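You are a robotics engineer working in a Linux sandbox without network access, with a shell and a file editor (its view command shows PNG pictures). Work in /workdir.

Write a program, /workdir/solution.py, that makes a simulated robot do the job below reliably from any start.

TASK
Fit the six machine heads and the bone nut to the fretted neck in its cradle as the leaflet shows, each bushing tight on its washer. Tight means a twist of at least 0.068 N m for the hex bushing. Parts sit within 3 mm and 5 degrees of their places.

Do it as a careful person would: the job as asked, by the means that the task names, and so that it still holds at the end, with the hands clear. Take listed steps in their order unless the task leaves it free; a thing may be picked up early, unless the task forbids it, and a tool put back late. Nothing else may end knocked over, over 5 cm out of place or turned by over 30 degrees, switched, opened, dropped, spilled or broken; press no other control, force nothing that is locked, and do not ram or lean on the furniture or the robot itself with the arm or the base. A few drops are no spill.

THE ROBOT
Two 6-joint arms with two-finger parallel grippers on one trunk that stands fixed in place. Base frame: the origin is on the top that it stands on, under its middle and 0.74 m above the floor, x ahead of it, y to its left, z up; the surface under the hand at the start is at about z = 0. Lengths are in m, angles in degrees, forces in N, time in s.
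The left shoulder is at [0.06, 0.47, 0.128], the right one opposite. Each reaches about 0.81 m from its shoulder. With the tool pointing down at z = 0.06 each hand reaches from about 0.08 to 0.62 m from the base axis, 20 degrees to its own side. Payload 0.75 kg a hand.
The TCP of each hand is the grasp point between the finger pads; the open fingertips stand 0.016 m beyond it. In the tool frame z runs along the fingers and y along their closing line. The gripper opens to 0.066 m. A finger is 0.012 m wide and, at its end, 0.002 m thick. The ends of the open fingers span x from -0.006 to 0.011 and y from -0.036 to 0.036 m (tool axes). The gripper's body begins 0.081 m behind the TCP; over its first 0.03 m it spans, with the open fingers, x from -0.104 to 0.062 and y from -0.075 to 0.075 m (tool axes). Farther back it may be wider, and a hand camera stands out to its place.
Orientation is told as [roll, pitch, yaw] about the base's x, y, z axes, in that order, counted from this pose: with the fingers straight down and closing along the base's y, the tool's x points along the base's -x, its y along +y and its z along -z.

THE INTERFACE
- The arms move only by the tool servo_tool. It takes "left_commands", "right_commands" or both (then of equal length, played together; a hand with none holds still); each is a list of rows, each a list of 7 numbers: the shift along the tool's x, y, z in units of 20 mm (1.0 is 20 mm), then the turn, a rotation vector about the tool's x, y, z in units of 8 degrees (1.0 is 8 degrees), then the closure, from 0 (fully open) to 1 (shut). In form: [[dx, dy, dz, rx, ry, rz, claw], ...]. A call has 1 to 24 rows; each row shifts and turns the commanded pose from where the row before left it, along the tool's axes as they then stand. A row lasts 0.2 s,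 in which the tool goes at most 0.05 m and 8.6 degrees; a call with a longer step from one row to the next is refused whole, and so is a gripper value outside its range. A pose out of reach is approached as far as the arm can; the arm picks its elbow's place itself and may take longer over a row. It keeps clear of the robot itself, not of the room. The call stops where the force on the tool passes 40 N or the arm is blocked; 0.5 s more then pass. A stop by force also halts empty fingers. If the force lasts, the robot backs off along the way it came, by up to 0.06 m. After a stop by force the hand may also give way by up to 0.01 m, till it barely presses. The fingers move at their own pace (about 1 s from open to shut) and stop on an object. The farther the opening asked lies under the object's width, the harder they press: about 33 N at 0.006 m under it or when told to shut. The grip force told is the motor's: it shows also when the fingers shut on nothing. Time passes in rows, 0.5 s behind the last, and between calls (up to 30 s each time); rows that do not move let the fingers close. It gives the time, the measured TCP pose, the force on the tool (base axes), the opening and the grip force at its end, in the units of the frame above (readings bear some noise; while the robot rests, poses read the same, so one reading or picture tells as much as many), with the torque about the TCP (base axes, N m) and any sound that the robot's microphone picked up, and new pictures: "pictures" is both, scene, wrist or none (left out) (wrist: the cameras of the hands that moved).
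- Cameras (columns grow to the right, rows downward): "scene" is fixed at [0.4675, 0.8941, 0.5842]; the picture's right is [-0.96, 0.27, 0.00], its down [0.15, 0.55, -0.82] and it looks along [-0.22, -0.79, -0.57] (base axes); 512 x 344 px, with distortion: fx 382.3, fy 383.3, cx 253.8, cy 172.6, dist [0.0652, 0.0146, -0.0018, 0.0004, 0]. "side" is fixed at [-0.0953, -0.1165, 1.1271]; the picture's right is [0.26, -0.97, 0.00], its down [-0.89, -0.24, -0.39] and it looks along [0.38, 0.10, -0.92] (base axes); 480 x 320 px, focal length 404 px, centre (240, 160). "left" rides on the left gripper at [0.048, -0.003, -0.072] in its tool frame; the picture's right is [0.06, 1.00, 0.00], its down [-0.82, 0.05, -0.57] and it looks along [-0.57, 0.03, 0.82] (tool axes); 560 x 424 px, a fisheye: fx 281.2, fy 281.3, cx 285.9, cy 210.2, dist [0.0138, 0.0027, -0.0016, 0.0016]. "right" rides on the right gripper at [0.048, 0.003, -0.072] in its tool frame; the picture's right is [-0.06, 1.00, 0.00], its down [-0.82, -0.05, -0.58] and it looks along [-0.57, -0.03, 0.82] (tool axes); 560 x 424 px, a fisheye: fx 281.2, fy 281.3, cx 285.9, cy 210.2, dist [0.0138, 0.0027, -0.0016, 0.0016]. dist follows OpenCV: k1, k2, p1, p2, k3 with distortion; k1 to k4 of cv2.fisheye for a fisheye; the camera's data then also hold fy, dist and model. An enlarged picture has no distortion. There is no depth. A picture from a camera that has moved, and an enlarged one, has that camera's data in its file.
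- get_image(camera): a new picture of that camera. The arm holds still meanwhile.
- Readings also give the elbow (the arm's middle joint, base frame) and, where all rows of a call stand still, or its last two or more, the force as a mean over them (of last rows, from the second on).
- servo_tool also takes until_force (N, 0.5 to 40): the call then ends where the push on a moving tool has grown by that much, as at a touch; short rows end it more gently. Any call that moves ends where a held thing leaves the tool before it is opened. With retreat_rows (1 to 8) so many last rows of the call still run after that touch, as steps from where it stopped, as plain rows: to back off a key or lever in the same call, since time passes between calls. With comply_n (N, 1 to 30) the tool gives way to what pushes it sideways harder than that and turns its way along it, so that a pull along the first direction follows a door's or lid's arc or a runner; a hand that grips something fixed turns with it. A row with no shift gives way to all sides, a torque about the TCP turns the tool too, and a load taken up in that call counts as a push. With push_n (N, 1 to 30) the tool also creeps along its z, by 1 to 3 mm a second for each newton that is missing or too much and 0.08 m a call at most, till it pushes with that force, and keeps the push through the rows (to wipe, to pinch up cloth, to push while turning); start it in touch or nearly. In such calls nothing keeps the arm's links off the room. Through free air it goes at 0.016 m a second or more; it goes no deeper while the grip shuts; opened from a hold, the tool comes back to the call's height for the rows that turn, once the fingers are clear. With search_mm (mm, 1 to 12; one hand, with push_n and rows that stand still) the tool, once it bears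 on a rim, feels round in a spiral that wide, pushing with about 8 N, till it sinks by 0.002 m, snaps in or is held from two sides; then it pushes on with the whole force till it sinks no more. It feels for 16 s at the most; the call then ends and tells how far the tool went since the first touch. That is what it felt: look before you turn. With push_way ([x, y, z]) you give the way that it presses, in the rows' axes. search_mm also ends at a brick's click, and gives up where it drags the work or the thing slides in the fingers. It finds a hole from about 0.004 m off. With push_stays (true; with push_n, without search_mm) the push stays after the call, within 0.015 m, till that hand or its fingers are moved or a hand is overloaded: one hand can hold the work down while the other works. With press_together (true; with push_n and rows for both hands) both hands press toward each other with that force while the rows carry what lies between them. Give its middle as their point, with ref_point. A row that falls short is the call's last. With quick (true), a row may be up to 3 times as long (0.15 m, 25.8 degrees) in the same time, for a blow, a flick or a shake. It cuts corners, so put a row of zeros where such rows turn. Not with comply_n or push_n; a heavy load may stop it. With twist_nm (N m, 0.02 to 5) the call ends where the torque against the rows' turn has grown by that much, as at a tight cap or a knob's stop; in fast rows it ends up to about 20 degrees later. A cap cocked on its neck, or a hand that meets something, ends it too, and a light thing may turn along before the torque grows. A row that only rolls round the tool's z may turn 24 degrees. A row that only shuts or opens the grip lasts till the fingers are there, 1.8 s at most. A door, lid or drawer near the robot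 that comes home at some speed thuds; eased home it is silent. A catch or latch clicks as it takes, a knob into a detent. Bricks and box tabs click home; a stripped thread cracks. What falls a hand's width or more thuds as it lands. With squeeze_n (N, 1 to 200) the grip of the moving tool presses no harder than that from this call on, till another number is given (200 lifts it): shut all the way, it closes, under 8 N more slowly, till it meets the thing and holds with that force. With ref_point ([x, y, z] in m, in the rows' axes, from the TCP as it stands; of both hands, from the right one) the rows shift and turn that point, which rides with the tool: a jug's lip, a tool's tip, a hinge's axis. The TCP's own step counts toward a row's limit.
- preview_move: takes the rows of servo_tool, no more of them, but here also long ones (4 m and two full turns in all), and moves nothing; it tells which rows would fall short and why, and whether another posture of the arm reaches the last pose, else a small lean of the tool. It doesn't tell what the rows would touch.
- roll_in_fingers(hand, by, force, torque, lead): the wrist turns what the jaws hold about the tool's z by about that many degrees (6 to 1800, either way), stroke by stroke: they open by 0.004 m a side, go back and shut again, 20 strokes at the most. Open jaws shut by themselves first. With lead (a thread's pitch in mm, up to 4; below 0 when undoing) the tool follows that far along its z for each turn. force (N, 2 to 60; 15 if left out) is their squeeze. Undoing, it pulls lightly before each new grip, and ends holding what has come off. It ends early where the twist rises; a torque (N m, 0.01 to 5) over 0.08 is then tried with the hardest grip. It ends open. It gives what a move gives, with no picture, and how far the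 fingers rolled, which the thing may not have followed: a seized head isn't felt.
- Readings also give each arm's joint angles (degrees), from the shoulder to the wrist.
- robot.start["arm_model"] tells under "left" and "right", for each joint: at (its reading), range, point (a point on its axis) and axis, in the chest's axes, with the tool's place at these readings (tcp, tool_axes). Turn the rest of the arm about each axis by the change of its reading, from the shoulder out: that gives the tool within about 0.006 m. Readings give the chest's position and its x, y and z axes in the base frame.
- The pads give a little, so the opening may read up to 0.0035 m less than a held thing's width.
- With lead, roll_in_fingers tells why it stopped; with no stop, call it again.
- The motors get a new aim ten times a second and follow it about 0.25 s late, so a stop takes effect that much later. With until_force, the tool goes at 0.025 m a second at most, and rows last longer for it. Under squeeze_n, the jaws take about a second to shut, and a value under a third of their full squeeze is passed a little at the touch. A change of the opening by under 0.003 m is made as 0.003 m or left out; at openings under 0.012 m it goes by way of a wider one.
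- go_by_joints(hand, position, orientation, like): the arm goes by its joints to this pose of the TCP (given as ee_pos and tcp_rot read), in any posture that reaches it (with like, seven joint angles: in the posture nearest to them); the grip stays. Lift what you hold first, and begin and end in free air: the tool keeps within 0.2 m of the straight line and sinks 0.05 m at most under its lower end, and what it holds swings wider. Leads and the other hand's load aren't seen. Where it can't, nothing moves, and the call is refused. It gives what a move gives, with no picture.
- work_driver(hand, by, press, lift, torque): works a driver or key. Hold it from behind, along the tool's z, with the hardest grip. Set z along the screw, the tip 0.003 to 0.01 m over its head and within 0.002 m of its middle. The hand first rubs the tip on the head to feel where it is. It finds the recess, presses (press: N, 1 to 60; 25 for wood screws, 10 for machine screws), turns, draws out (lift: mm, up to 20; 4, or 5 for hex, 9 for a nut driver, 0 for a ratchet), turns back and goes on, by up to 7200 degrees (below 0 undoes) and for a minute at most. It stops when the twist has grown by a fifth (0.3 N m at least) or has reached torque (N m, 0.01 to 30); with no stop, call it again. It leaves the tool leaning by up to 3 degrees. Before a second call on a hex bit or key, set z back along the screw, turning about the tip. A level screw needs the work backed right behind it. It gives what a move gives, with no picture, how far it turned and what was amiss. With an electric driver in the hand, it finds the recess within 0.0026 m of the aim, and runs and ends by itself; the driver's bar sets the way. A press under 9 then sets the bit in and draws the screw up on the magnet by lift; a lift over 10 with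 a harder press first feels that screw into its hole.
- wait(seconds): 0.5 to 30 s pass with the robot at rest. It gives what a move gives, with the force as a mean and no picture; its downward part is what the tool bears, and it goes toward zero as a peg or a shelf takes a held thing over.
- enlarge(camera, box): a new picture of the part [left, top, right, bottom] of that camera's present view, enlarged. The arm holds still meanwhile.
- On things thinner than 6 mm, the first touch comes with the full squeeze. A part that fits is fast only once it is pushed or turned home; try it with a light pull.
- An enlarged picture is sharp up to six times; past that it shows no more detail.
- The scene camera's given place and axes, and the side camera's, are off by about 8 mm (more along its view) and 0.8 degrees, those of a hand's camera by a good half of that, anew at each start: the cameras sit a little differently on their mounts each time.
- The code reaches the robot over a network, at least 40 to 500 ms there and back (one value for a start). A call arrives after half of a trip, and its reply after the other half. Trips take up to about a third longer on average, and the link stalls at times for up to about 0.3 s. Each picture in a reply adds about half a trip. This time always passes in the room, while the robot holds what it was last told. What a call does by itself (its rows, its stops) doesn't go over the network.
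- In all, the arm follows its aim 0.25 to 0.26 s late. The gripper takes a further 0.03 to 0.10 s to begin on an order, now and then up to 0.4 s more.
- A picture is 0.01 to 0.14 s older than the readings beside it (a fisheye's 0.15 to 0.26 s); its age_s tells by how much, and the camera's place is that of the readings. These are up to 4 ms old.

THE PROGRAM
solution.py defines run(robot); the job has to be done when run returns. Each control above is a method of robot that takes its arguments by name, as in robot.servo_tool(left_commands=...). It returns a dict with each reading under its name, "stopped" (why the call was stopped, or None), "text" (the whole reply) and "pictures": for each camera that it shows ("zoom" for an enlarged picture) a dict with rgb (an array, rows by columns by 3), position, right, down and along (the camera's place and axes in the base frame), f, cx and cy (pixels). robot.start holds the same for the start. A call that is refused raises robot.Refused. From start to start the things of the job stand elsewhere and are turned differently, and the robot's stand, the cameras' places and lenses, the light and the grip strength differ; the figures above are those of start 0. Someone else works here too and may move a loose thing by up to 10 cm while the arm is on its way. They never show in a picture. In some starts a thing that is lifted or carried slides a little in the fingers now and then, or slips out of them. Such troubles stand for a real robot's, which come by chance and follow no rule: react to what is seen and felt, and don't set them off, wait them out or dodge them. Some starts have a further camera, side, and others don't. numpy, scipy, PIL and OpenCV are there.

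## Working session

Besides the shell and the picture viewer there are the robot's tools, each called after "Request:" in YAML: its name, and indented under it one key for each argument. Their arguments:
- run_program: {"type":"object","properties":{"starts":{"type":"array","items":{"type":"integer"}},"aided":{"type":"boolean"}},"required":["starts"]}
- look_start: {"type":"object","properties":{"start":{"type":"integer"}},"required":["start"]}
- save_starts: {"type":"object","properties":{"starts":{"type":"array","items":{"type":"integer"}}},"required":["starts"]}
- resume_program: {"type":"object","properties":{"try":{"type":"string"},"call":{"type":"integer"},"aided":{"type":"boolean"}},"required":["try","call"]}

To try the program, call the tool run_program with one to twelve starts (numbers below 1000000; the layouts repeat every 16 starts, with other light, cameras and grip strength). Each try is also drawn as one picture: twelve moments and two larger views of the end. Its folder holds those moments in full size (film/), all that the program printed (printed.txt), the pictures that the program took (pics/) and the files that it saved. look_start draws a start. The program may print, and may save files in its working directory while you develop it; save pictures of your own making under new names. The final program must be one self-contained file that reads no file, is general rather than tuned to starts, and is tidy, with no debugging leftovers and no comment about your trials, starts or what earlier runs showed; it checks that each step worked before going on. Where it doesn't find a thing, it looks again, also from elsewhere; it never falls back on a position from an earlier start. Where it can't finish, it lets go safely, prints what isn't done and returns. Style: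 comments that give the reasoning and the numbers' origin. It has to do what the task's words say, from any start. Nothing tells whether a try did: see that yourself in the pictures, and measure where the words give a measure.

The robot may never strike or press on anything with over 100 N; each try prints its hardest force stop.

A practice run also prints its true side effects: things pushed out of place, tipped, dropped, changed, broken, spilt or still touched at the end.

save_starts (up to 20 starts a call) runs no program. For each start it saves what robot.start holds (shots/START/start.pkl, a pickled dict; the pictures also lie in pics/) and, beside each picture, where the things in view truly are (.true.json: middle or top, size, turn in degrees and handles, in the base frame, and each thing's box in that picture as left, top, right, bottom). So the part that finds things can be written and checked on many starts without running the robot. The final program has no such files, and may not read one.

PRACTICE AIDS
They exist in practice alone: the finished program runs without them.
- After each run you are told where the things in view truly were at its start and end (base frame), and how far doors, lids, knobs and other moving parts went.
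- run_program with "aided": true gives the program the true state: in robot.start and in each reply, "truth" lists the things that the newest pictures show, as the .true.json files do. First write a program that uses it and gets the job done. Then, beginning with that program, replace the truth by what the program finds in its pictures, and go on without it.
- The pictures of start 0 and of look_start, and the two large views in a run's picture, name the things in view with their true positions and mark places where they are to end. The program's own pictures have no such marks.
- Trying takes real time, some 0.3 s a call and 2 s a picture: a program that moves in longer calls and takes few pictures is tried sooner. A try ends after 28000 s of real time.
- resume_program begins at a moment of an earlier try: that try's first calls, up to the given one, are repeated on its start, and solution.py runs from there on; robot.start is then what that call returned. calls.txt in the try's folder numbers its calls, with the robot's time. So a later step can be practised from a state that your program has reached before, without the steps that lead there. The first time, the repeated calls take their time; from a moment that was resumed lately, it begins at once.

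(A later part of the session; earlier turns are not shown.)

```bash
cd /workdir; cat dev/e_calib.py dev/f_find.py dev/g_bench.py
```

```text
# ---------------------------------------------------------------- finding the cameras' and the joints' errors

def find_eye(arm):
    """The camera sits some mm off its told place; the open fingers in its picture tell where it is."""
    for hunt in (9, 14):
        arm.set_opening(OPEN)
        view = arm.look(apply(arm.tool, [PAD, 0, TIP - 5]), 52)
        view.frame = arm.eye
        fingers = fit([view], finger_shape(arm.opening), pose(), (5, 5, 5, 0.6, 0.6, 0.6), hunt=hunt, reach=4)
        if fingers.share > 0.75:
            arm.eye = arm.first_eye = inverse(fingers.frame) @ arm.eye
            return
        arm.follow([shifted(arm.tool, [-20, 0, 20])])
    raise Failed("the %s camera does not show the fingers" % arm.side)


def find_offsets(arms, sightings):
    """Sets the joint offsets and camera mounts that make all sightings of the nest agree, and returns the nest's pose.

    A sighting is an arm, its joints as read and the nest's pose in its camera's frame. The nest is level, 27 mm high.
    """
    tips = pose([0, 0, TIP])

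    def unpack(values):
        nest, own = pose([*values[:2], NEST_TOP], turn(Z, values[2])), dict(zip(arms, values[3:].reshape(-1, 12)))
        eyes = {arm: tips @ pose(own[arm][6:9], turn(np.radians(own[arm][9:]))) @ inverse(tips) @ arm.first_eye for arm in arms}
        return nest, {arm: own[arm][:6] for arm in arms}, eyes

    def misses(values):
        nest, offsets, eyes = unpack(values)
        seen = [arm.forward(joints + offsets[arm]) @ eyes[arm] @ sighted for arm, joints, sighted in sightings]
        apart = [np.r_[(frame[:3, 3] - nest[:3, 3]) / 0.5, turn_vector(frame[:3, :3] @ nest[:3, :3].T) / np.radians(0.2)]
                 for frame in seen]
        # The offsets come to about 3 degrees; the fingers gave the camera's place to 0.3 mm and 0.3 degrees.
        return np.concatenate(apart + [values[3:] / np.tile(np.repeat([3, 0.3], 6), len(arms))])

    arm, joints, sighted = sightings[0]
    first = arm.forward(joints) @ arm.first_eye @ sighted
    values = least_squares(misses, np.r_[first[:2, 3], heading(first[:3, 0]), np.zeros(12 * len(arms))]).x
    nest, offsets, eyes = unpack(least_squares(misses, values, loss="soft_l1", f_scale=2).x)
    for arm in arms:
        arm.offsets, arm.eye = offsets[arm], eyes[arm]
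    return nest


# ---------------------------------------------------------------- finding things on the table

CELL = 2.0
CORNER = np.array([-120.0, -680.0])
GRID = np.stack(np.meshgrid(np.arange(CORNER[0], 880, CELL), np.arange(CORNER[1], 720, CELL)), axis=-1)

# Hues are brightness, warmth and greenness in log colours, counted from the bare table; these are as the cameras show them.
HUE_MIX = np.array([[1 / 3, 1, -0.5], [1 / 3, 0, 1], [1 / 3, -1, -0.5]], np.float32)
BARE, MAPLE, ROSEWOOD, WALNUT = (0, 0, 0), (0.33, 0.3, 0.04), (-0.55, 0.44, -0.1), (-0.3, 0.53, -0.03)
GREEN, STEEL = (-0.25, -0.19, 0.26), (0.3, 0.1, 0)

# The large things as seen from above: outlines and their hues, painted in this order.
PAINTS = {
    "nest": [(oblong(62, 100, 0, 0), BARE), (oblong(52, 93, 0, 0, (0, -7)), MAPLE), (oblong(39, 66, 0, 0), GREEN)],
    "neck": [(oblong(48, 125, 0, 0, (0, -30)), BARE), (ends_of(HEADSTOCK, 0), MAPLE), (oblong(21, 33, 0, 0, (0, -122)), ROSEWOOD)],
    "strip": [(oblong(50, 117, 0, 0), BARE), (oblong(38, 105, 0, 0), WALNUT)] + [(circle(7, 0, peg), STEEL) for peg in PEGS],
}


def on_table(places, height):
    return np.concatenate([places, np.full(places.shape[:-1] + (1,), float(height))], axis=-1)


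def hues(view):
    """A whole picture's hues, and where it shows something other than the black robot."""
    tones = view.tones(0.7) @ HUE_MIX
    pixels = view.project(on_table(GRID[280:600:4, 90:400:4], 0).reshape(-1, 3))  # x 60 to 680, y -120 to 520
    seen = sample(tones, pixels[view.holds(pixels)][None])[0]
    seen = seen[seen[:, 0] > np.percentile(seen[:, 0], 90) - 0.9]
    apart = (seen[:, None] - seen[None, ::20]) * [0.4, 1, 1]
    alike = np.linalg.norm(apart, axis=2) < 0.1
    tones = tones - np.median(seen[alike[:, np.argmax(alike.sum(0))]], axis=0)  # the commonest tone is the table's
    black = (tones[..., 0] < -0.45) & (tones[..., 1] < 0.25) & (tones[..., 2] < 0.08)
    black = cv2.morphologyEx(black.astype(np.uint8), cv2.MORPH_OPEN, np.ones((7, 7)))
    return tones, cv2.dilate(black, np.ones((9, 9))) == 0


class Overview:
    """The table from above in cells of 4 mm, each from the nearest picture that shows it."""

    def __init__(self, views):
        self.points = on_table(GRID[::2, ::2], 10)
        self.hues = np.zeros(self.points.shape, np.float32)
        nearest = np.full(self.points.shape[:2], 600.0)
        for view in views:
            tones, clear = hues(view)
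            pixels, distance = view.project(self.points), np.linalg.norm(self.points - view.frame[:3, 3], axis=2)
            better = view.holds(pixels, 3) & (sample(clear.astype(np.float32), pixels) > 0.99) & (distance < nearest)
            self.hues[better], nearest[better] = sample(tones, pixels)[better], distance[better]
        self.power = np.sum(self.hues ** 2, axis=2) + np.float32(0.1) * (nearest == 600)  # unseen is not the same as bare

    def match(self, paint, yaws):
        """The correlation of a painted pattern where it fits best, and its pose there."""
        half = int(np.linalg.norm(paint[0][0], axis=1).max() / (2 * CELL)) + 1
        best = (-1.0, None)
        for yaw in yaws:
            pattern = np.zeros((2 * half + 1, 2 * half + 1, 4), np.float32)
            for outline, hue in paint:
                corners = ((outline @ turn(Z, yaw).T)[:, :2] / (2 * CELL) + half) * 16
                cv2.fillPoly(pattern, [corners.astype(np.int32)], (*hue, 1), shift=4)
            alike = sum(cv2.filter2D(self.hues[..., k], -1, pattern[..., k]) for k in range(3))
            own = np.sum(pattern[..., :3] ** 2)
            score = alike / np.sqrt(own * np.maximum(cv2.filter2D(self.power, -1, pattern[..., 3]), 0.3 * own))
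            cell = np.unravel_index(np.argmax(score), score.shape)
            if score[cell] > best[0]:
                best = score[cell], pose(self.points[cell] * [1, 1, 0], turn(Z, yaw))
        return best

    def paper_corner(self, relief):
        """The near left corner of the wide white area that is none of the known things; the wall lies farther back."""
        white = (self.hues[..., 0] > 0.17) & (self.hues[..., 1] < 0.25) & (relief.under(self.points) == 0)
        wide = cv2.morphologyEx(white.astype(np.uint8), cv2.MORPH_OPEN, np.ones((5, 9))) > 0
        wide &= self.points[..., 0] > self.points[relief.under(self.points) > 0][:, 0].mean()
        points = self.points[wide]
        return (1.0, pose(points[np.argmax(points @ [-5, 1, 0])] * [1, 1, 0])) if len(points) else (0.0, pose())


MARK_HEIGHT = 6.0  # a resting part shows its colour about this far over what it rests on


def spots(view, ground, near=None):
    """The small white and brass spots: their colours and places, the largest first.

    A spot needs bare table about it, unless it lies within 120 mm of the place near which something has fallen.
    """
    tones, clear = hues(view)
    bare = (np.abs(tones - [-0.05, 0, 0]) < [0.25, 0.1, 0.07]).all(2).astype(np.float32)
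    excess = tones - (cv2.medianBlur(np.clip(128 + 100 * tones, 0, 255).astype(np.uint8), 41) - 128.0) / 100
    white = ((excess[..., 0] > 0.11) | (excess[..., 1] < -0.15) & (tones[..., 0] > 0.2)) & (tones[..., 1] < 0.27)
    brass = (excess[..., 1] > 0.3) & (tones[..., 2] > 0.08)
    found = []
    for colour, marked, least in (("white", white, 60), ("brass", brass, 35)):
        marked = cv2.morphologyEx((marked & clear).astype(np.uint8), cv2.MORPH_OPEN, np.ones((3, 3)))
        _, _, stats, middles = cv2.connectedComponentsWithStats(marked)
        for count, pixel in zip(stats[1:, cv2.CC_STAT_AREA], middles[1:]):
            line = np.array([view.on_level(pixel, height + MARK_HEIGHT) for height in range(70, -1, -1)])
            point = line[np.argmax(line[:, 2] - MARK_HEIGHT < ground.under(line) + 0.5)]
            distance = np.linalg.norm(point - view.frame[:3, 3])
            area = count * (distance / view.focal[0]) ** 2
            if least < area < 900 and distance < 480 and view.holds(pixel, 12):
                ring = view.project(circle(16 if colour == "white" else 11, point[2], point))[None]
                likely = sample(bare, ring).mean() > 0.55 or near is not None and np.linalg.norm((point - near)[:2]) < 120
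                if likely and sample(clear.astype(np.float32), ring).min() > 0.5:
                    found.append((area, colour, point))
    return [spot[1:] for spot in sorted(found, key=lambda spot: -spot[0])]


class Grip:
    """A way to take a part: hold is the tool's pose in the part's frame, with the spot bite mm up the pads."""

    def __init__(self, spot, closing, approach, bite, width, cost):
        axes = np.array([np.cross(closing, approach), closing, approach]).T
        self.hold = pose(spot - axes @ [PAD, 0, TIP - bite], axes)
        self.spot, self.width, self.gape, self.cost = np.array(spot, float), width, width + 8, cost


class Kind:
    """A kind of small part. Its mark is the point that shows as a spot of its colour."""

    def __init__(self, name, count, shape, colour, mark, balance, grips):
        self.name, self.count, self.shape, self.colour, self.grips = name, count, shape, colour, grips
        self.mark = np.array(mark, float)
        self.radius = np.linalg.norm(shape.corners() - self.mark, axis=1).max()
        hull = ConvexHull(np.vstack([shape.corners()] + [ring for s in shape.solids for ring in (s.low, s.high)]))
        self.hull = hull.points[hull.vertices]
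        # It rests firmly on each face of its hull that lies well under its centre of mass; faces as far from that are alike.
        rests = {}
        for *normal, offset in hull.equations:
            height = -(np.dot(normal, balance) + offset)
            level = Rotation.align_vectors([-Z], [normal])[0].as_matrix()
            foot = circle(0.13 * height, 0.001 - height, sides=8) @ level + balance
            if (foot @ hull.equations[:, :3].T + hull.equations[:, 3]).max() < 0:
                rests.setdefault(round(height, 1), pose([0, 0, -offset], level))
        self.rests = [rests[height] for height in sorted(rests)]


def around(step):
    return [turn(Z, angle)[:, 0] for angle in range(0, 360, step)]


# A head is taken by its post, which leaves the housing free for the pocket.
HEAD = Kind("machine head", 6, head_shape(), "white", (30, -4, 7), (1.5, -0.3, 8), [
    Grip((0, 0, 27), closing, turn(closing, lean) @ -Z, 8, 6, abs(lean) / 30 + 0.5 * max(0, -closing[1]))
    for closing in around(15) for lean in (0, -15, 15, -30, 30, -45, 45)])
# A bushing is taken by its hex, as deep as the table lets the fingertips go.
BUSHING = Kind("bushing", 6, bushing_shape(), "brass", (0, 0, -1), (0, 0, -0.4), [
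    Grip((0, 0, 2.25), closing, turn(closing, lean) @ -Z, bite, 11, (3 - bite) / 2 + (lean < 0))
    for closing in around(30) for lean in (0, 20, 35, 42, 50, 70, 85, 100, 115, 135, 180, -20, -35, -42, -50, -70, -85, -100, -115, -135)
    for bite in (3, 2, 1)])
# Where it lies too far out for that, it is first brought closer in a grip from end to end or askew.
BUSHING.grips += [Grip((0, 0, -1.5), closing @ lying, turn(closing, lean) @ -Z @ lying, 3, 13.5, 2.5 - abs(closing @ lying[:, 2]))
                  for lying in [BUSHING.rests[0][:3, :3]] for closing in around(10) if abs(closing @ lying[:, 2]) > 0.4
                  for lean in (0, 20, 30, 38, 45, 52, -20, -30, -38)]
# The nut is taken by its faces, above the 4 mm that sink into the slot, or by its ends.
NUT = Kind("nut", 1, nut_shape(), "white", (0, 0, 7), (0, 0, 4.9), [
    Grip((0, 0, 8.5), side * Y, turn(Y, lean) @ -Z, 3 - abs(lean) / 12, 5, abs(lean) / 20) for side in (-1, 1) for lean in range(-30, 31, 10)] + [
    Grip((0, 0, 5), side * X, turn(X, lean) @ -Z, bite, 42, 2.5 - bite / 3) for side in (-1, 1) for lean in range(0, 360, 15) for bite in (2.5, 1)])
WASHER = Kind("washer", 6, washer_shape(), "white", (0, 0, 1), (0, 0, 0.7), [
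    Grip((0, 0, 0.5), closing, turn(closing, lean) @ -Z, 2.5, 15, abs(lean) / 15) for closing in around(15) for lean in (0, -12, 12, -24, 24)])
RESTING = (4, 4, 2, 1.5, 1.5, 8)  # how far the guess of a resting part's pose may be off


def identify(view, kind, point, screens):
    """The best fit of a part that rests on a level surface with its mark at a point, or on the line of sight to that."""
    pixel, tries = view.project(point), []
    for rest in kind.rests:
        for yaw in np.arange(0, 360, 8):
            frame = pose(Z * (point[2] - MARK_HEIGHT), turn(Z, yaw)) @ rest
            mark = apply(frame, kind.mark)
            frame = shifted(frame, view.on_level(pixel, mark[2]) - mark)
            trace = Trace(view, kind.shape, frame, screens)
            if len(trace.points) > 15:
                shift, score = trace.best_shift(3.5 * trace.scale, 5)
                tries.append((score * len(trace.points) ** 0.3, shifted(frame, view.on_level(pixel + shift, mark[2]) - view.on_level(pixel, mark[2]))))
    fits = [fit([view], kind.shape, frame, RESTING, [screens], reach=2) for _, frame in sorted(tries, key=lambda t: -t[0])[:5]]
    return max(fits, key=lambda found: found.support, default=Fit(pose()))


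# ---------------------------------------------------------------- what stands where

class Part:
    def __init__(self, kind, frame):
        self.kind, self.frame, self.fitted = kind, frame, False

    def solids(self):
        return [solid.moved(self.frame) for solid in self.kind.shape.bodies()]


def cradle_solids():
    """Board, nest, middle rest and heel block, from the middle of the nest's top."""
    return [box(52, (-573, 87), (-27, -13)), box(39, (-66, 66), (-13, 0)), box(42, (-256, -228), (-13, 18)),
            box(46, (-542, -513), (-13, 18))]


def neck_solids():
    rows = [(neck_half_width(y), y) for y in (HEEL, -84)]
    return [Solid(ends_of(HEADSTOCK[2:], 0), ends_of(HEADSTOCK[2:], HEADSTOCK_TOP)), box(35, (-84, -60), (0, HEADSTOCK_TOP)),
            Solid(ends_of(rows, 0), ends_of(rows, FRETBOARD_TOP))]


def strip_solids():
    return strip_shape().solids + [Solid(circle(radius, 0, peg + [x, 0, 0], 8), circle(radius, 22.5, peg + [x, 0, 0], 8))
                                   for peg in PEGS for x, radius in ((0, 4), (40, 4))]


def leaflet_solids():
    """The easel: its sheet leans back to a ridge, and its prop comes down 190 mm behind the sheet's foot."""
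    return [Solid(*([[-4, y, 0], [145, y, 270], [192, y, 0]] for y in (-426, 2)))]


def column(radius, height, at):
    return Solid(circle(radius, 0, at, 12), circle(radius, height, at, 12))


# The robot's camera mast, and the two arms' feet with their turrets.
ROBOT_SOLIDS = [column(68, 900, (0, 0))] + [column(radius, height, (60, y)) for y in (-470, 470) for radius, height in ((105, 22), (62, 170))]


class Relief:
    """The height of the highest thing over each cell. A pose that is free here can be reached straight from above."""

    def __init__(self, solids, margin=2.0):
        self.heights = np.zeros(GRID.shape[:2])
        for solid in solids:
            corners = (np.vstack([solid.low, solid.high])[:, :2] - CORNER) / CELL
            low, high = np.maximum(corners.min(0) - 3, 0).astype(int), np.maximum(corners.max(0) + 4, 0).astype(int)
            patch = np.s_[low[1]:high[1], low[0]:high[0]]
            sideways, up = solid.normals[:, :2], solid.normals[:, 2]
            room = solid.limits + margin * np.linalg.norm(sideways, axis=1) - GRID[patch] @ sideways.T
            level = room / np.where(np.abs(up) < 1e-6, 1e-6, up)
            top = np.minimum(level[..., up > -1e-6].min(-1), max(solid.low[:, 2].max(), solid.high[:, 2].max()))
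            inside = top > level[..., up <= -1e-6].max(-1, initial=-1)
            self.heights[patch] = np.maximum(self.heights[patch], np.where(inside, top, 0))

    def under(self, points):
        cells = np.clip(np.rint((points[..., :2] - CORNER) / CELL).astype(int), 0, np.array(GRID.shape[1::-1]) - 1)
        return self.heights[cells[..., 1], cells[..., 0]]

    def room(self, points):
        return np.min(points[..., 2] - self.under(points))


class Bench:
    """The poses of the large things, and the small parts that have been found."""

    SHAPES = {"nest": nest_shape(), "neck": neck_shape() + fretboard_shape(-102, -330), "strip": strip_shape(),
              "leaflet": leaflet_shape(), "wall": Shape().draw([[0, 0, 0], [0, 330, 0]])}
    SOLIDS = {"nest": cradle_solids(), "neck": neck_solids(), "strip": strip_solids(), "leaflet": leaflet_solids(),
              "wall": [box(150, (-900, 900), (0, 900)).moved(pose([147, 0, 0]))]}

    def __init__(self):
        self.frames, self.parts = {}, []

    def solids(self, without=()):
        large = [solid.moved(frame) for name, frame in self.frames.items() if name not in without for solid in self.SOLIDS[name]]
        return large + [solid for part in self.parts if part not in without for solid in part.solids()]

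    def screens(self, point, radius, without=()):
        """What may hide the ball about a point; it is shrunk a little, since things touch."""
        return [solid.shrunk(0.8) for solid in self.solids(without) if solid.clearance(point) < radius + 40]

    def lacks(self, kind):
        return kind.count - sum(part.kind is kind for part in self.parts)

    def find_large(self, views, screens, names):
        """Finds large things by their colours and then by their edges, and tells whether all were found."""
        overview, found = Overview(views), 0
        for name in names:
            if name == "leaflet":
                score, frame = overview.paper_corner(Relief(self.solids(), margin=6))
            else:
                score, frame = overview.match(PAINTS[name], range(-20, 21, 4) if name == "nest" else range(0, 360, 4))
            # The leaflet's print blurs its corner and has lines like its left edge, so the outermost good fit is taken.
            shifts = [Y * y for y in range(-24, 130, 12)] if name == "leaflet" else [Z * NEST_TOP * (name == "nest")]
            fits = [fit(views, self.SHAPES[name], shifted(frame, shift), (8, 8, 1, 0.3, 0.3, 4), screens, reach=10) for shift in shifts]
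            edges = max(fits, key=lambda one: one.share + one.frame[1, 3] / 1500)
            note("large", name, score, edges.share, edges.frame[:3, 3], heading(edges.frame[:3, 0]), sorted({(round(f.frame[1, 3]), round(float(f.share), 2)) for f in fits}))
            if score > 0.55 and edges.share > 0.65:
                self.frames[name], found = edges.frame, found + 1
        return found == len(names)

    def find_wall(self, views, screens):
        """The wall stands behind the easel's prop; where its foot doesn't show, it is taken to touch the prop."""
        nearest = apply(self.frames["leaflet"], [[192, 0, 0], [192, -424, 0]])[:, 0].max()
        fits = [fit(views, self.SHAPES["wall"], pose([nearest + x, 150, 0]), (15, 0.1, 0.1, 0.1, 0.1, 1.5), screens, reach=8)
                for x in range(0, 80, 12)]
        self.frames["wall"] = next((f.frame for f in fits if f.share > 0.5), pose([nearest, 0, 0]))

    def find_parts(self, arm, view, kinds, near):
        """Takes a close look at each spot of the picture that no known thing explains."""
        eye = view.frame[:3, 3]
        for colour, point in spots(view, Relief(self.solids([*self.parts, "leaflet", "wall"]), margin=0), near):
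            wanted = [kind for kind in kinds if kind.colour == colour and self.lacks(kind)]
            if not wanted or any(solid.hides(point[None], eye, grow=3)[0] for solid in self.solids()):
                continue
            close = arm.look(point, max(kind.radius for kind in wanted) + 10)
            screens = arm.screens() + self.screens(point, 20)
            found, kind = max(((identify(close, kind, point, screens), kind) for kind in wanted), key=lambda pair: pair[0].share)
            note("spot", colour, point, kind.name, found.share, found.count, found.frame[:3, 3], found.frame[2, 2], view=close, items=[(kind.shape, found.frame)])
            twice = any(np.linalg.norm(part.frame[:2, 3] - found.frame[:2, 3]) < 9 for part in self.parts)
            if found.share > 0.72 and not twice:
                self.parts.append(Part(kind, found.frame))
```

```bash
cd /workdir; cat dev/h_plan.py dev/i_hands.py
```

```text
# ---------------------------------------------------------------- choosing grips and ways

HOVER = 25.0  # the hand stops this far over its goal to look
PARKED = {"left": pose((330, 470, 230), tool_axes(0)), "right": pose((330, -470, 230), tool_axes(0))}


class Planner:
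    """Rates poses of the hands among the things of the bench, leaving out those that are being handled."""

    def __init__(self, bench, arms, without=()):
        self.arms = arms
        solids = ROBOT_SOLIDS + bench.solids(without)
        self.tight, self.wide = Relief(solids, 2.0), Relief(solids, 7.0)

    def cost(self, arm, tool, opening):
        """0 for an easy pose, more near the joints' ends and near things, infinite for one that cannot be had."""
        if tool[2, 2] > -0.55 or abs(tool[2, 1]) > 0.36:  # leaning by over 56 degrees, or by 21 toward a finger
            return np.inf
        joints = arm.joints_for(tool)
        spare = np.minimum(joints - LOWEST, HIGHEST - joints)
        points = apply(tool, hand_points(round(opening)))
        if spare.min() < 0 or self.tight.room(points) < 0.8 or not arm.reaches(shifted(tool, Z * HOVER)):
            return np.inf
        strain = 2 * np.sum(np.maximum(1 - spare / [10, 10, 30, 50, 25, 25], 0))
        return strain + (self.wide.room(points) < 0.8) + 4 * abs(tool[2, 1]) + 0.5 * (arm.side == "right")

    def costs(self, kind, frame):
        """The cost of each arm with each grip on a part in this pose."""
        return np.array([[self.cost(arm, frame @ grip.hold, grip.gape) + grip.cost / 2 for grip in kind.grips] for arm in self.arms])

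    def free_places(self):
        """Bare places with room to put a part down and take it anew: the roomiest for either arm, and one between them."""
        room = cv2.distanceTransform((self.tight.heights == 0).astype(np.uint8), cv2.DIST_L2, 3) * CELL
        places = []
        for middle in ((330, 330), (250, 200), (170, -100)):
            score = np.minimum(room, 75) - 0.2 * np.linalg.norm(GRID - middle, axis=2)
            places.append(on_table(GRID[np.unravel_index(np.argmax(score), score.shape)], 0))
        return places

    def stops(self, kind):
        return [pose(place, turn(Z, yaw)) @ rest for place in self.free_places() for rest in kind.rests for yaw in range(0, 360, 30)]

    def rest(self, arm, kind, grip):
        """A pose on the table in which the arm can let go of a part."""
        cost, stop = min(((self.cost(arm, stop @ grip.hold, grip.gape), stop) for stop in self.stops(kind)), key=lambda pair: pair[0])
        if not np.isfinite(cost):
            raise Failed("there is no place to put a %s down" % kind.name)
        return stop

    def move(self, part, goals):
        """The arm and the grip for a part's next move, and a free place on its way unless it can go straight to a goal."""
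        kind = part.kind
        here, there = self.costs(kind, part.frame), np.array([self.costs(kind, goal) for goal in goals])
        _, arm, grip = np.unravel_index(np.argmin(here + there), there.shape)
        best = ((here + there).min(), arm, grip, None)
        if best[0] > 4:
            for stop in self.stops(kind):
                costs = self.costs(kind, stop)
                arm, grip = np.unravel_index(np.argmin(here + costs), costs.shape)
                total = 2.5 + (here + costs).min() + min((costs + there).min(), 20)
                best = min(best, (total, arm, grip, stop), key=lambda option: option[0])
        if not np.isfinite(best[0]):
            raise Mishap("no grip reaches a %s" % kind.name)
        note("plan", kind.name, part.frame[:3, 3], "cost", best[0], "direct", (here + there).min(), self.arms[best[1]].side, "grip", best[2])
        return self.arms[best[1]], kind.grips[best[2]], best[3]

    def way(self, arm, goal, points):
        """Poses that take the hand, given by its points, up, across over all things, and down to the goal."""
        def raised(tool, level):
            tool = shifted(tool, Z * max(0, level - apply(tool, points)[:, 2].min()))
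            inward = unit((arm.shoulder - tool[:3, 3]) * [1, 1, 0])
            return next((near for near in (shifted(tool, inward * d) for d in range(0, 200, 10)) if arm.reaches(near)), tool)

        def free(tools, relief):
            joints = [arm.angles(tool) for tool in tools]
            path = np.vstack([np.linspace(a, b, 2 + int(np.abs(a - b).max() / 1.5)) for a, b in zip(joints, joints[1:])])
            return all(relief.room(apply(arm.forward(q), points)) > 10 for q in path)

        if gap(arm.tool, goal)[0] < 60 and free([arm.tool, goal], self.wide):
            return [goal]
        for relief, level in itertools.product((self.wide, self.tight), (55, 75, 95, 130, 180)):
            for middle in ([], [pose(arm.shoulder * [1, 0.5, 0] + [270, 0, level + 60], tool_axes(0))]):
                across = [raised(arm.tool, level), *middle, raised(goal, level)]
                if free(across, relief):
                    return across[:1] + across + [goal]  # a row's pause keeps the lagging arm from cutting the corner
        raise Mishap("there is no free way for the %s hand" % arm.side)


# ---------------------------------------------------------------- looking, taking and putting

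# Where the left hand stands to see the table, as x, y, yaw and lean; the later ones look behind what hid something.
LOOKOUTS = [(400, 120, 0, -5), (180, 60, -30, -10), (230, 330, -20, -10), (400, 400, 0, -10), (540, 380, 0, -5),
            (440, 160, -70, 0), (520, 250, -20, 5), (300, 520, 20, -10), (250, 150, -90, -10), (330, 250, 30, -10), (500, 520, 0, 0),
            (170, 260, -110, -10), (290, 420, 170, 0)]
# The looks at the nest that tell an arm's errors: distance, yaw from the way that the arm points, lean, angle off the fingers.
NEST_LOOKS = [(200, 0, 0, 15), (200, 0, 25, 30), (200, -70, 0, 15), (200, -90, 25, 30), (330, 0, 0, 50), (200, 55, 25, 30),
              (200, 120, 0, 15), (200, 0, -30, 28)]
LOOSE = (HEAD, BUSHING, NUT)


class Hands:
    def __init__(self, robot):
        self.robot, self.bench = robot, Bench()
        self.left, self.right = self.arms = [Arm(robot, side) for side in ("left", "right")]
        self.held = self.holder = None  # the part in a hand, and that hand's arm
        self.grip = self.hold = None  # how it was taken, and the tool's pose in its frame
        self.last_seen = None  # where a part was last lost from sight

    def planner(self, *without):
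        return Planner(self.bench, self.arms, (self.held, *without))

    def travel(self, arm, goal, opening=None, without=(), alone=True):
        """Takes a hand, with what it holds, over everything to a pose; the other arm first gets out of the way."""
        for other in self.arms:
            if alone and other is not arm and gap(other.tool, PARKED[other.side])[0] > 30:
                self.travel(other, PARKED[other.side], alone=False)
        points = hand_points(round(max(arm.opening, opening or 0)))
        if self.holder is arm:
            points = np.vstack([points, apply(inverse(self.hold), self.held.kind.hull)])
        way = self.planner(*without).way(arm, goal, points)
        if opening is not None:
            arm.claw = 1 - min(opening, OPEN) / OPEN
        self.check(arm, arm.follow(way, rest=1))

    def holds(self, arm):
        """Whether the part is still between the fingers, whose pads give by up to 3.5 mm."""
        return arm.opening > max(self.grip.width - 5, 1)

    def check(self, arm, stop=None):
        if self.holder is arm and not self.holds(arm):
            raise Mishap("the %s slipped from the fingers" % self.held.kind.name)
        if stop:
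            raise Mishap("a move was stopped: %s" % stop)

    def lookouts(self, near=None):
        """Takes the left hand from lookout to lookout, and gives all pictures so far with what screens them."""
        views, screens = [], []
        order = LOOKOUTS if near is None else sorted(LOOKOUTS, key=lambda look: np.linalg.norm(look[:2] - near[:2]))
        for x, y, yaw, lean in order:
            self.travel(self.left, pose((x, y, 230), tool_axes(yaw, lean)), OPEN)
            views.append(self.left.look())
            screens.append(self.left.screens())
            note("lookout", view=views[-1])
            yield views, screens

    def find_large(self, names, least, near=None):
        for views, screens in self.lookouts(near):
            if len(views) >= least and self.bench.find_large(views, screens, names):
                return views, screens
        raise Failed("not in sight: " + " or ".join(names))

    def find_parts(self, kinds, near=None):
        for views, _ in self.lookouts(near):
            self.bench.find_parts(self.left, views[-1], kinds)
            if not any(map(self.bench.lacks, kinds)):
                return

    def calibrate(self):
        for arm in self.arms:
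            find_eye(arm)
        self.find_large(["nest"], 2)
        sightings, frames, shape, relief = [], self.bench.frames, Bench.SHAPES["nest"], self.planner().wide
        for arm in self.arms:
            for distance, yaw, lean, off in NEST_LOOKS:
                middle = frames["nest"][:3, 3]
                bearing = heading(middle - arm.shoulder)
                tool = arm.viewpoint(middle, distance, bearing + yaw, lean, off)
                # A look that is out of reach is swung about the nest, toward the shoulder.
                swung = [pose(middle, turn(turn(Z, bearing) @ Y, -angle)) @ pose(-middle) @ tool for angle in (0, 10, 20, 30)]
                for tool in [tool for tool in swung if arm.reaches(tool) and relief.room(apply(tool, hand_points(OPEN))) > 50][:1]:
                    self.travel(arm, tool)
                    view, screens = arm.look(middle, 80), [arm.screens()]
                    found = fit([view], shape, frames["nest"], (10, 10, 10, 4, 4, 4), screens, hunt=30, reach=4)
                    found = fit([view], shape, found.frame, (10, 10, 10, 3, 3, 3), screens)
                    note("nest", arm.side, found.share, found.frame[:3, 3] - middle, gap(found.frame, frames["nest"])[1], view=view, items=[(shape, found.frame)])
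                    if found.share > 0.72:
                        sightings.append((arm, arm.joints, inverse(view.frame) @ found.frame))
                        frames["nest"] = find_offsets(self.arms, sightings)
            note("offsets", arm.offsets)
            if sum(sighting[0] is arm for sighting in sightings) < 3:
                raise Failed("the %s camera does not show the nest" % arm.side)

    def see(self, arm, shape, guess, slack, point, radius, without=(), hunt=0.0, reach=1.5):
        """Fits a shape to an enlarged picture of the ball about a point; the fingers and other things screen it."""
        view = arm.look(point, radius)
        screens = arm.screens() + [solid.shrunk(0.8) for solid in self.bench.solids(without) if solid.clearance(point) < radius + 40]
        found = fit([view], shape, guess, slack, [screens], reach=reach)
        if hunt and found.share < 0.85:
            found = max(found, fit([view], shape, guess, slack, [screens], hunt=hunt, reach=reach), key=lambda f: f.share)
        note("see", found.share, found.count, "moved", apply(found.frame, apply(inverse(guess), point)) - point, np.degrees(turn_vector(found.frame[:3, :3] @ guess[:3, :3].T)),
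             "sd", np.sqrt(np.diag(found.spread))[:3], view=view, items=[(shape, found.frame)], screens=screens)
        return found

    def see_part(self, arm, part, slack, hunt):
        """Sets a part's pose from a close look, and tells whether it was seen about where it was thought to be."""
        middle = part.kind.hull.min(0) / 2 + part.kind.hull.max(0) / 2
        radius = np.linalg.norm(part.kind.hull - middle, axis=1).max() + hunt / 2 + 1
        found = self.see(arm, part.kind.shape, part.frame, slack, apply(part.frame, middle), radius, [part], hunt)
        if found.share > 0.65:
            part.frame = found.frame
        return found.share > 0.65

    def see_held(self, arm):
        """Sets how the part lies in the fingers; it may have slid or swung there."""
        self.held.frame = arm.tool @ inverse(self.hold)
        if not self.see_part(arm, self.held, (2, 2, 2, 6, 6, 6), 4):
            raise Mishap("the %s does not show in the fingers" % self.held.kind.name)
        note("in hand", (inverse(self.held.frame) @ arm.tool @ inverse(self.grip.hold))[:3, 3], np.degrees(turn_vector(self.grip.hold[:3, :3].T @ self.held.frame[:3, :3].T @ arm.tool[:3, :3])))
        self.hold = inverse(self.held.frame) @ arm.tool

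    def descend(self, arm, tool, point, wide=0.6, high=0.6, over=0.0):
        """Lowers the hand to a pose, with a point of it (in the tool's frame) that close to its place, or over mm short of it.

        The last mm are gone in steps that each mend the side error, so that the shoulder need not turn back.
        """
        goal = apply(tool, point)
        start = min(7.0, (apply(arm.tool, point) - goal)[2] - 3)
        self.check(arm, arm.follow([between(arm.tool, arm.over(tool, point, start), part) for part in (0.4, 0.8, 1)], step=12))
        trail = []
        for height in np.arange(start - 2.5, over + 0.5, -2.5):
            trail.append(apply(arm.tool, point) - goal)
            self.check(arm, arm.settle(point, goal + Z * height, wide, 1.0, tries=1))
        trail.append(apply(arm.tool, point) - goal)
        self.check(arm, arm.settle(point, goal, wide, high, over))
        note("descend", *[t.round(1) for t in trail], "->", apply(arm.tool, point) - goal, gap(arm.tool, tool)[1])

    def sink(self, arm, point, goal, depth):
        """Lowers a point of the hand past a rim to its goal depth mm under that, and tells how far under the rim it got.

        Till it is past the rim only the shoulder moves, which keeps the aim best.
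        """
        lead, height, trail = 0.0, (apply(arm.tool, point) - goal)[2], []
        for _ in range(14):
            if height < 0.8 or lead > STALL:
                break
            step, before = min(3.0, height + 0.5), height
            self.check(arm, arm.nudge(arm.steer(point, goal + Z * (height - step), np.inf if height > depth - 1.5 else 1.0)[0]))
            height = (apply(arm.tool, point) - goal)[2]
            lead = max(0.0, lead + step - before + height) * (height < depth + 1.2)
            trail.append(np.r_[apply(arm.tool, point) - goal, lead, arm.force[2]].round(1))
        note("sink", depth, *trail)
        return depth - height

    def rise(self, arm, height=HOVER):
        self.check(arm, arm.follow([shifted(arm.tool, Z * height * part) for part in (0.15, 0.4, 0.7, 1)]))

    def close_on(self, arm, part, grip):
        self.descend(arm, part.frame @ grip.hold, apply(inverse(grip.hold), grip.spot))
        self.held, self.holder, self.grip, self.hold = part, arm, grip, inverse(part.frame) @ arm.tool
        self.hold = self.hold @ pose(Y * apply(inverse(self.hold), grip.spot)[1])  # the closing fingers centre it
        arm.set_opening(0)
        note("gripped", arm.opening, arm.reply[arm.side + "_gripper_force"])

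    def take(self, arm, part, grip):
        self.travel(arm, shifted(part.frame @ grip.hold, Z * HOVER), grip.gape, [part])
        before = part.frame
        if not self.see_part(arm, part, RESTING, 8):
            self.lose(part)
            raise Mishap("a %s is no longer where it was" % part.kind.name)
        if gap(before, part.frame)[0] > 7 or gap(before, part.frame)[1] > 12:
            raise Mishap("a %s has been moved" % part.kind.name)
        self.close_on(arm, part, grip)
        self.rise(arm)
        self.see_held(arm)

    def release(self, arm):
        self.held.frame = arm.tool @ inverse(self.hold)
        self.held = self.holder = None
        arm.set_opening(self.grip.gape)
        self.rise(arm)

    def lose(self, part):
        self.bench.parts.remove(part)
        self.last_seen = part.frame[:3, 3]

    def set_down(self, arm, stop):
        """Puts the held part on the table; if it has swung in the fingers, it tips onto its side by itself."""
        tool = stop @ self.grip.hold
        lowest = min(apply(tool @ inverse(self.hold), self.held.kind.hull)[:, 2].min(), apply(tool, hand_points(0))[:, 2].min())
        tool = shifted(tool, Z * (0.5 - lowest))
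        self.travel(arm, shifted(tool, Z * HOVER))
        self.descend(arm, tool, apply(inverse(self.hold), self.grip.spot), 2, 0.8)
        part = self.held
        self.release(arm)
        part.frame = shifted(stop, (part.frame[:3, 3] - stop[:3, 3]) * [1, 1, 0])

    def recover(self):
        """After a mishap: gets the hands off the work, and forgets the place of a part that has fallen."""
        arm = self.holder
        if arm and not self.holds(arm):
            self.held.frame = arm.tool @ inverse(self.hold)
            note("LOST", self.held.kind.name, self.held.frame[:3, 3], view=arm.look())
            if self.held.kind is NECK:
                raise Failed("the neck fell")
            self.lose(self.held)
            self.held = self.holder = None
        for arm in self.arms:
            if arm.tool[2, 3] < 110:
                arm.follow([shifted(arm.tool, Z * height) for height in (4, 10, 18, 25)])

    def fitness(self, goals):
        """The cost of putting the held part on each goal as it now lies in the fingers; the last 2 mm it may slide."""
        spot, planner = apply(inverse(self.hold), self.grip.spot), self.planner()
        on_pads = abs(spot[0] - PAD) < 4.5 and spot[2] < TIP + 0.7
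        return [planner.cost(self.holder, shifted(goal @ self.hold, Z * 2), self.grip.gape) if on_pads else np.inf for goal in goals]

    def bring(self, part, goals):
        """Takes a part in a grip that suits one of the goals, if need be after putting it down elsewhere."""
        for _ in range(5):
            stop = None
            if not self.held:
                arm, grip, stop = self.planner(part).move(part, goals)
                self.take(arm, part, grip)
            arm, costs = self.holder, self.fitness(goals)
            if min(costs) < (np.inf if stop is None else 3):
                return arm, goals[np.argmin(costs)]
            self.set_down(arm, self.planner().rest(arm, part.kind, self.grip) if stop is None else stop)
        raise Mishap("no grip on a %s suits its place" % part.kind.name)
```

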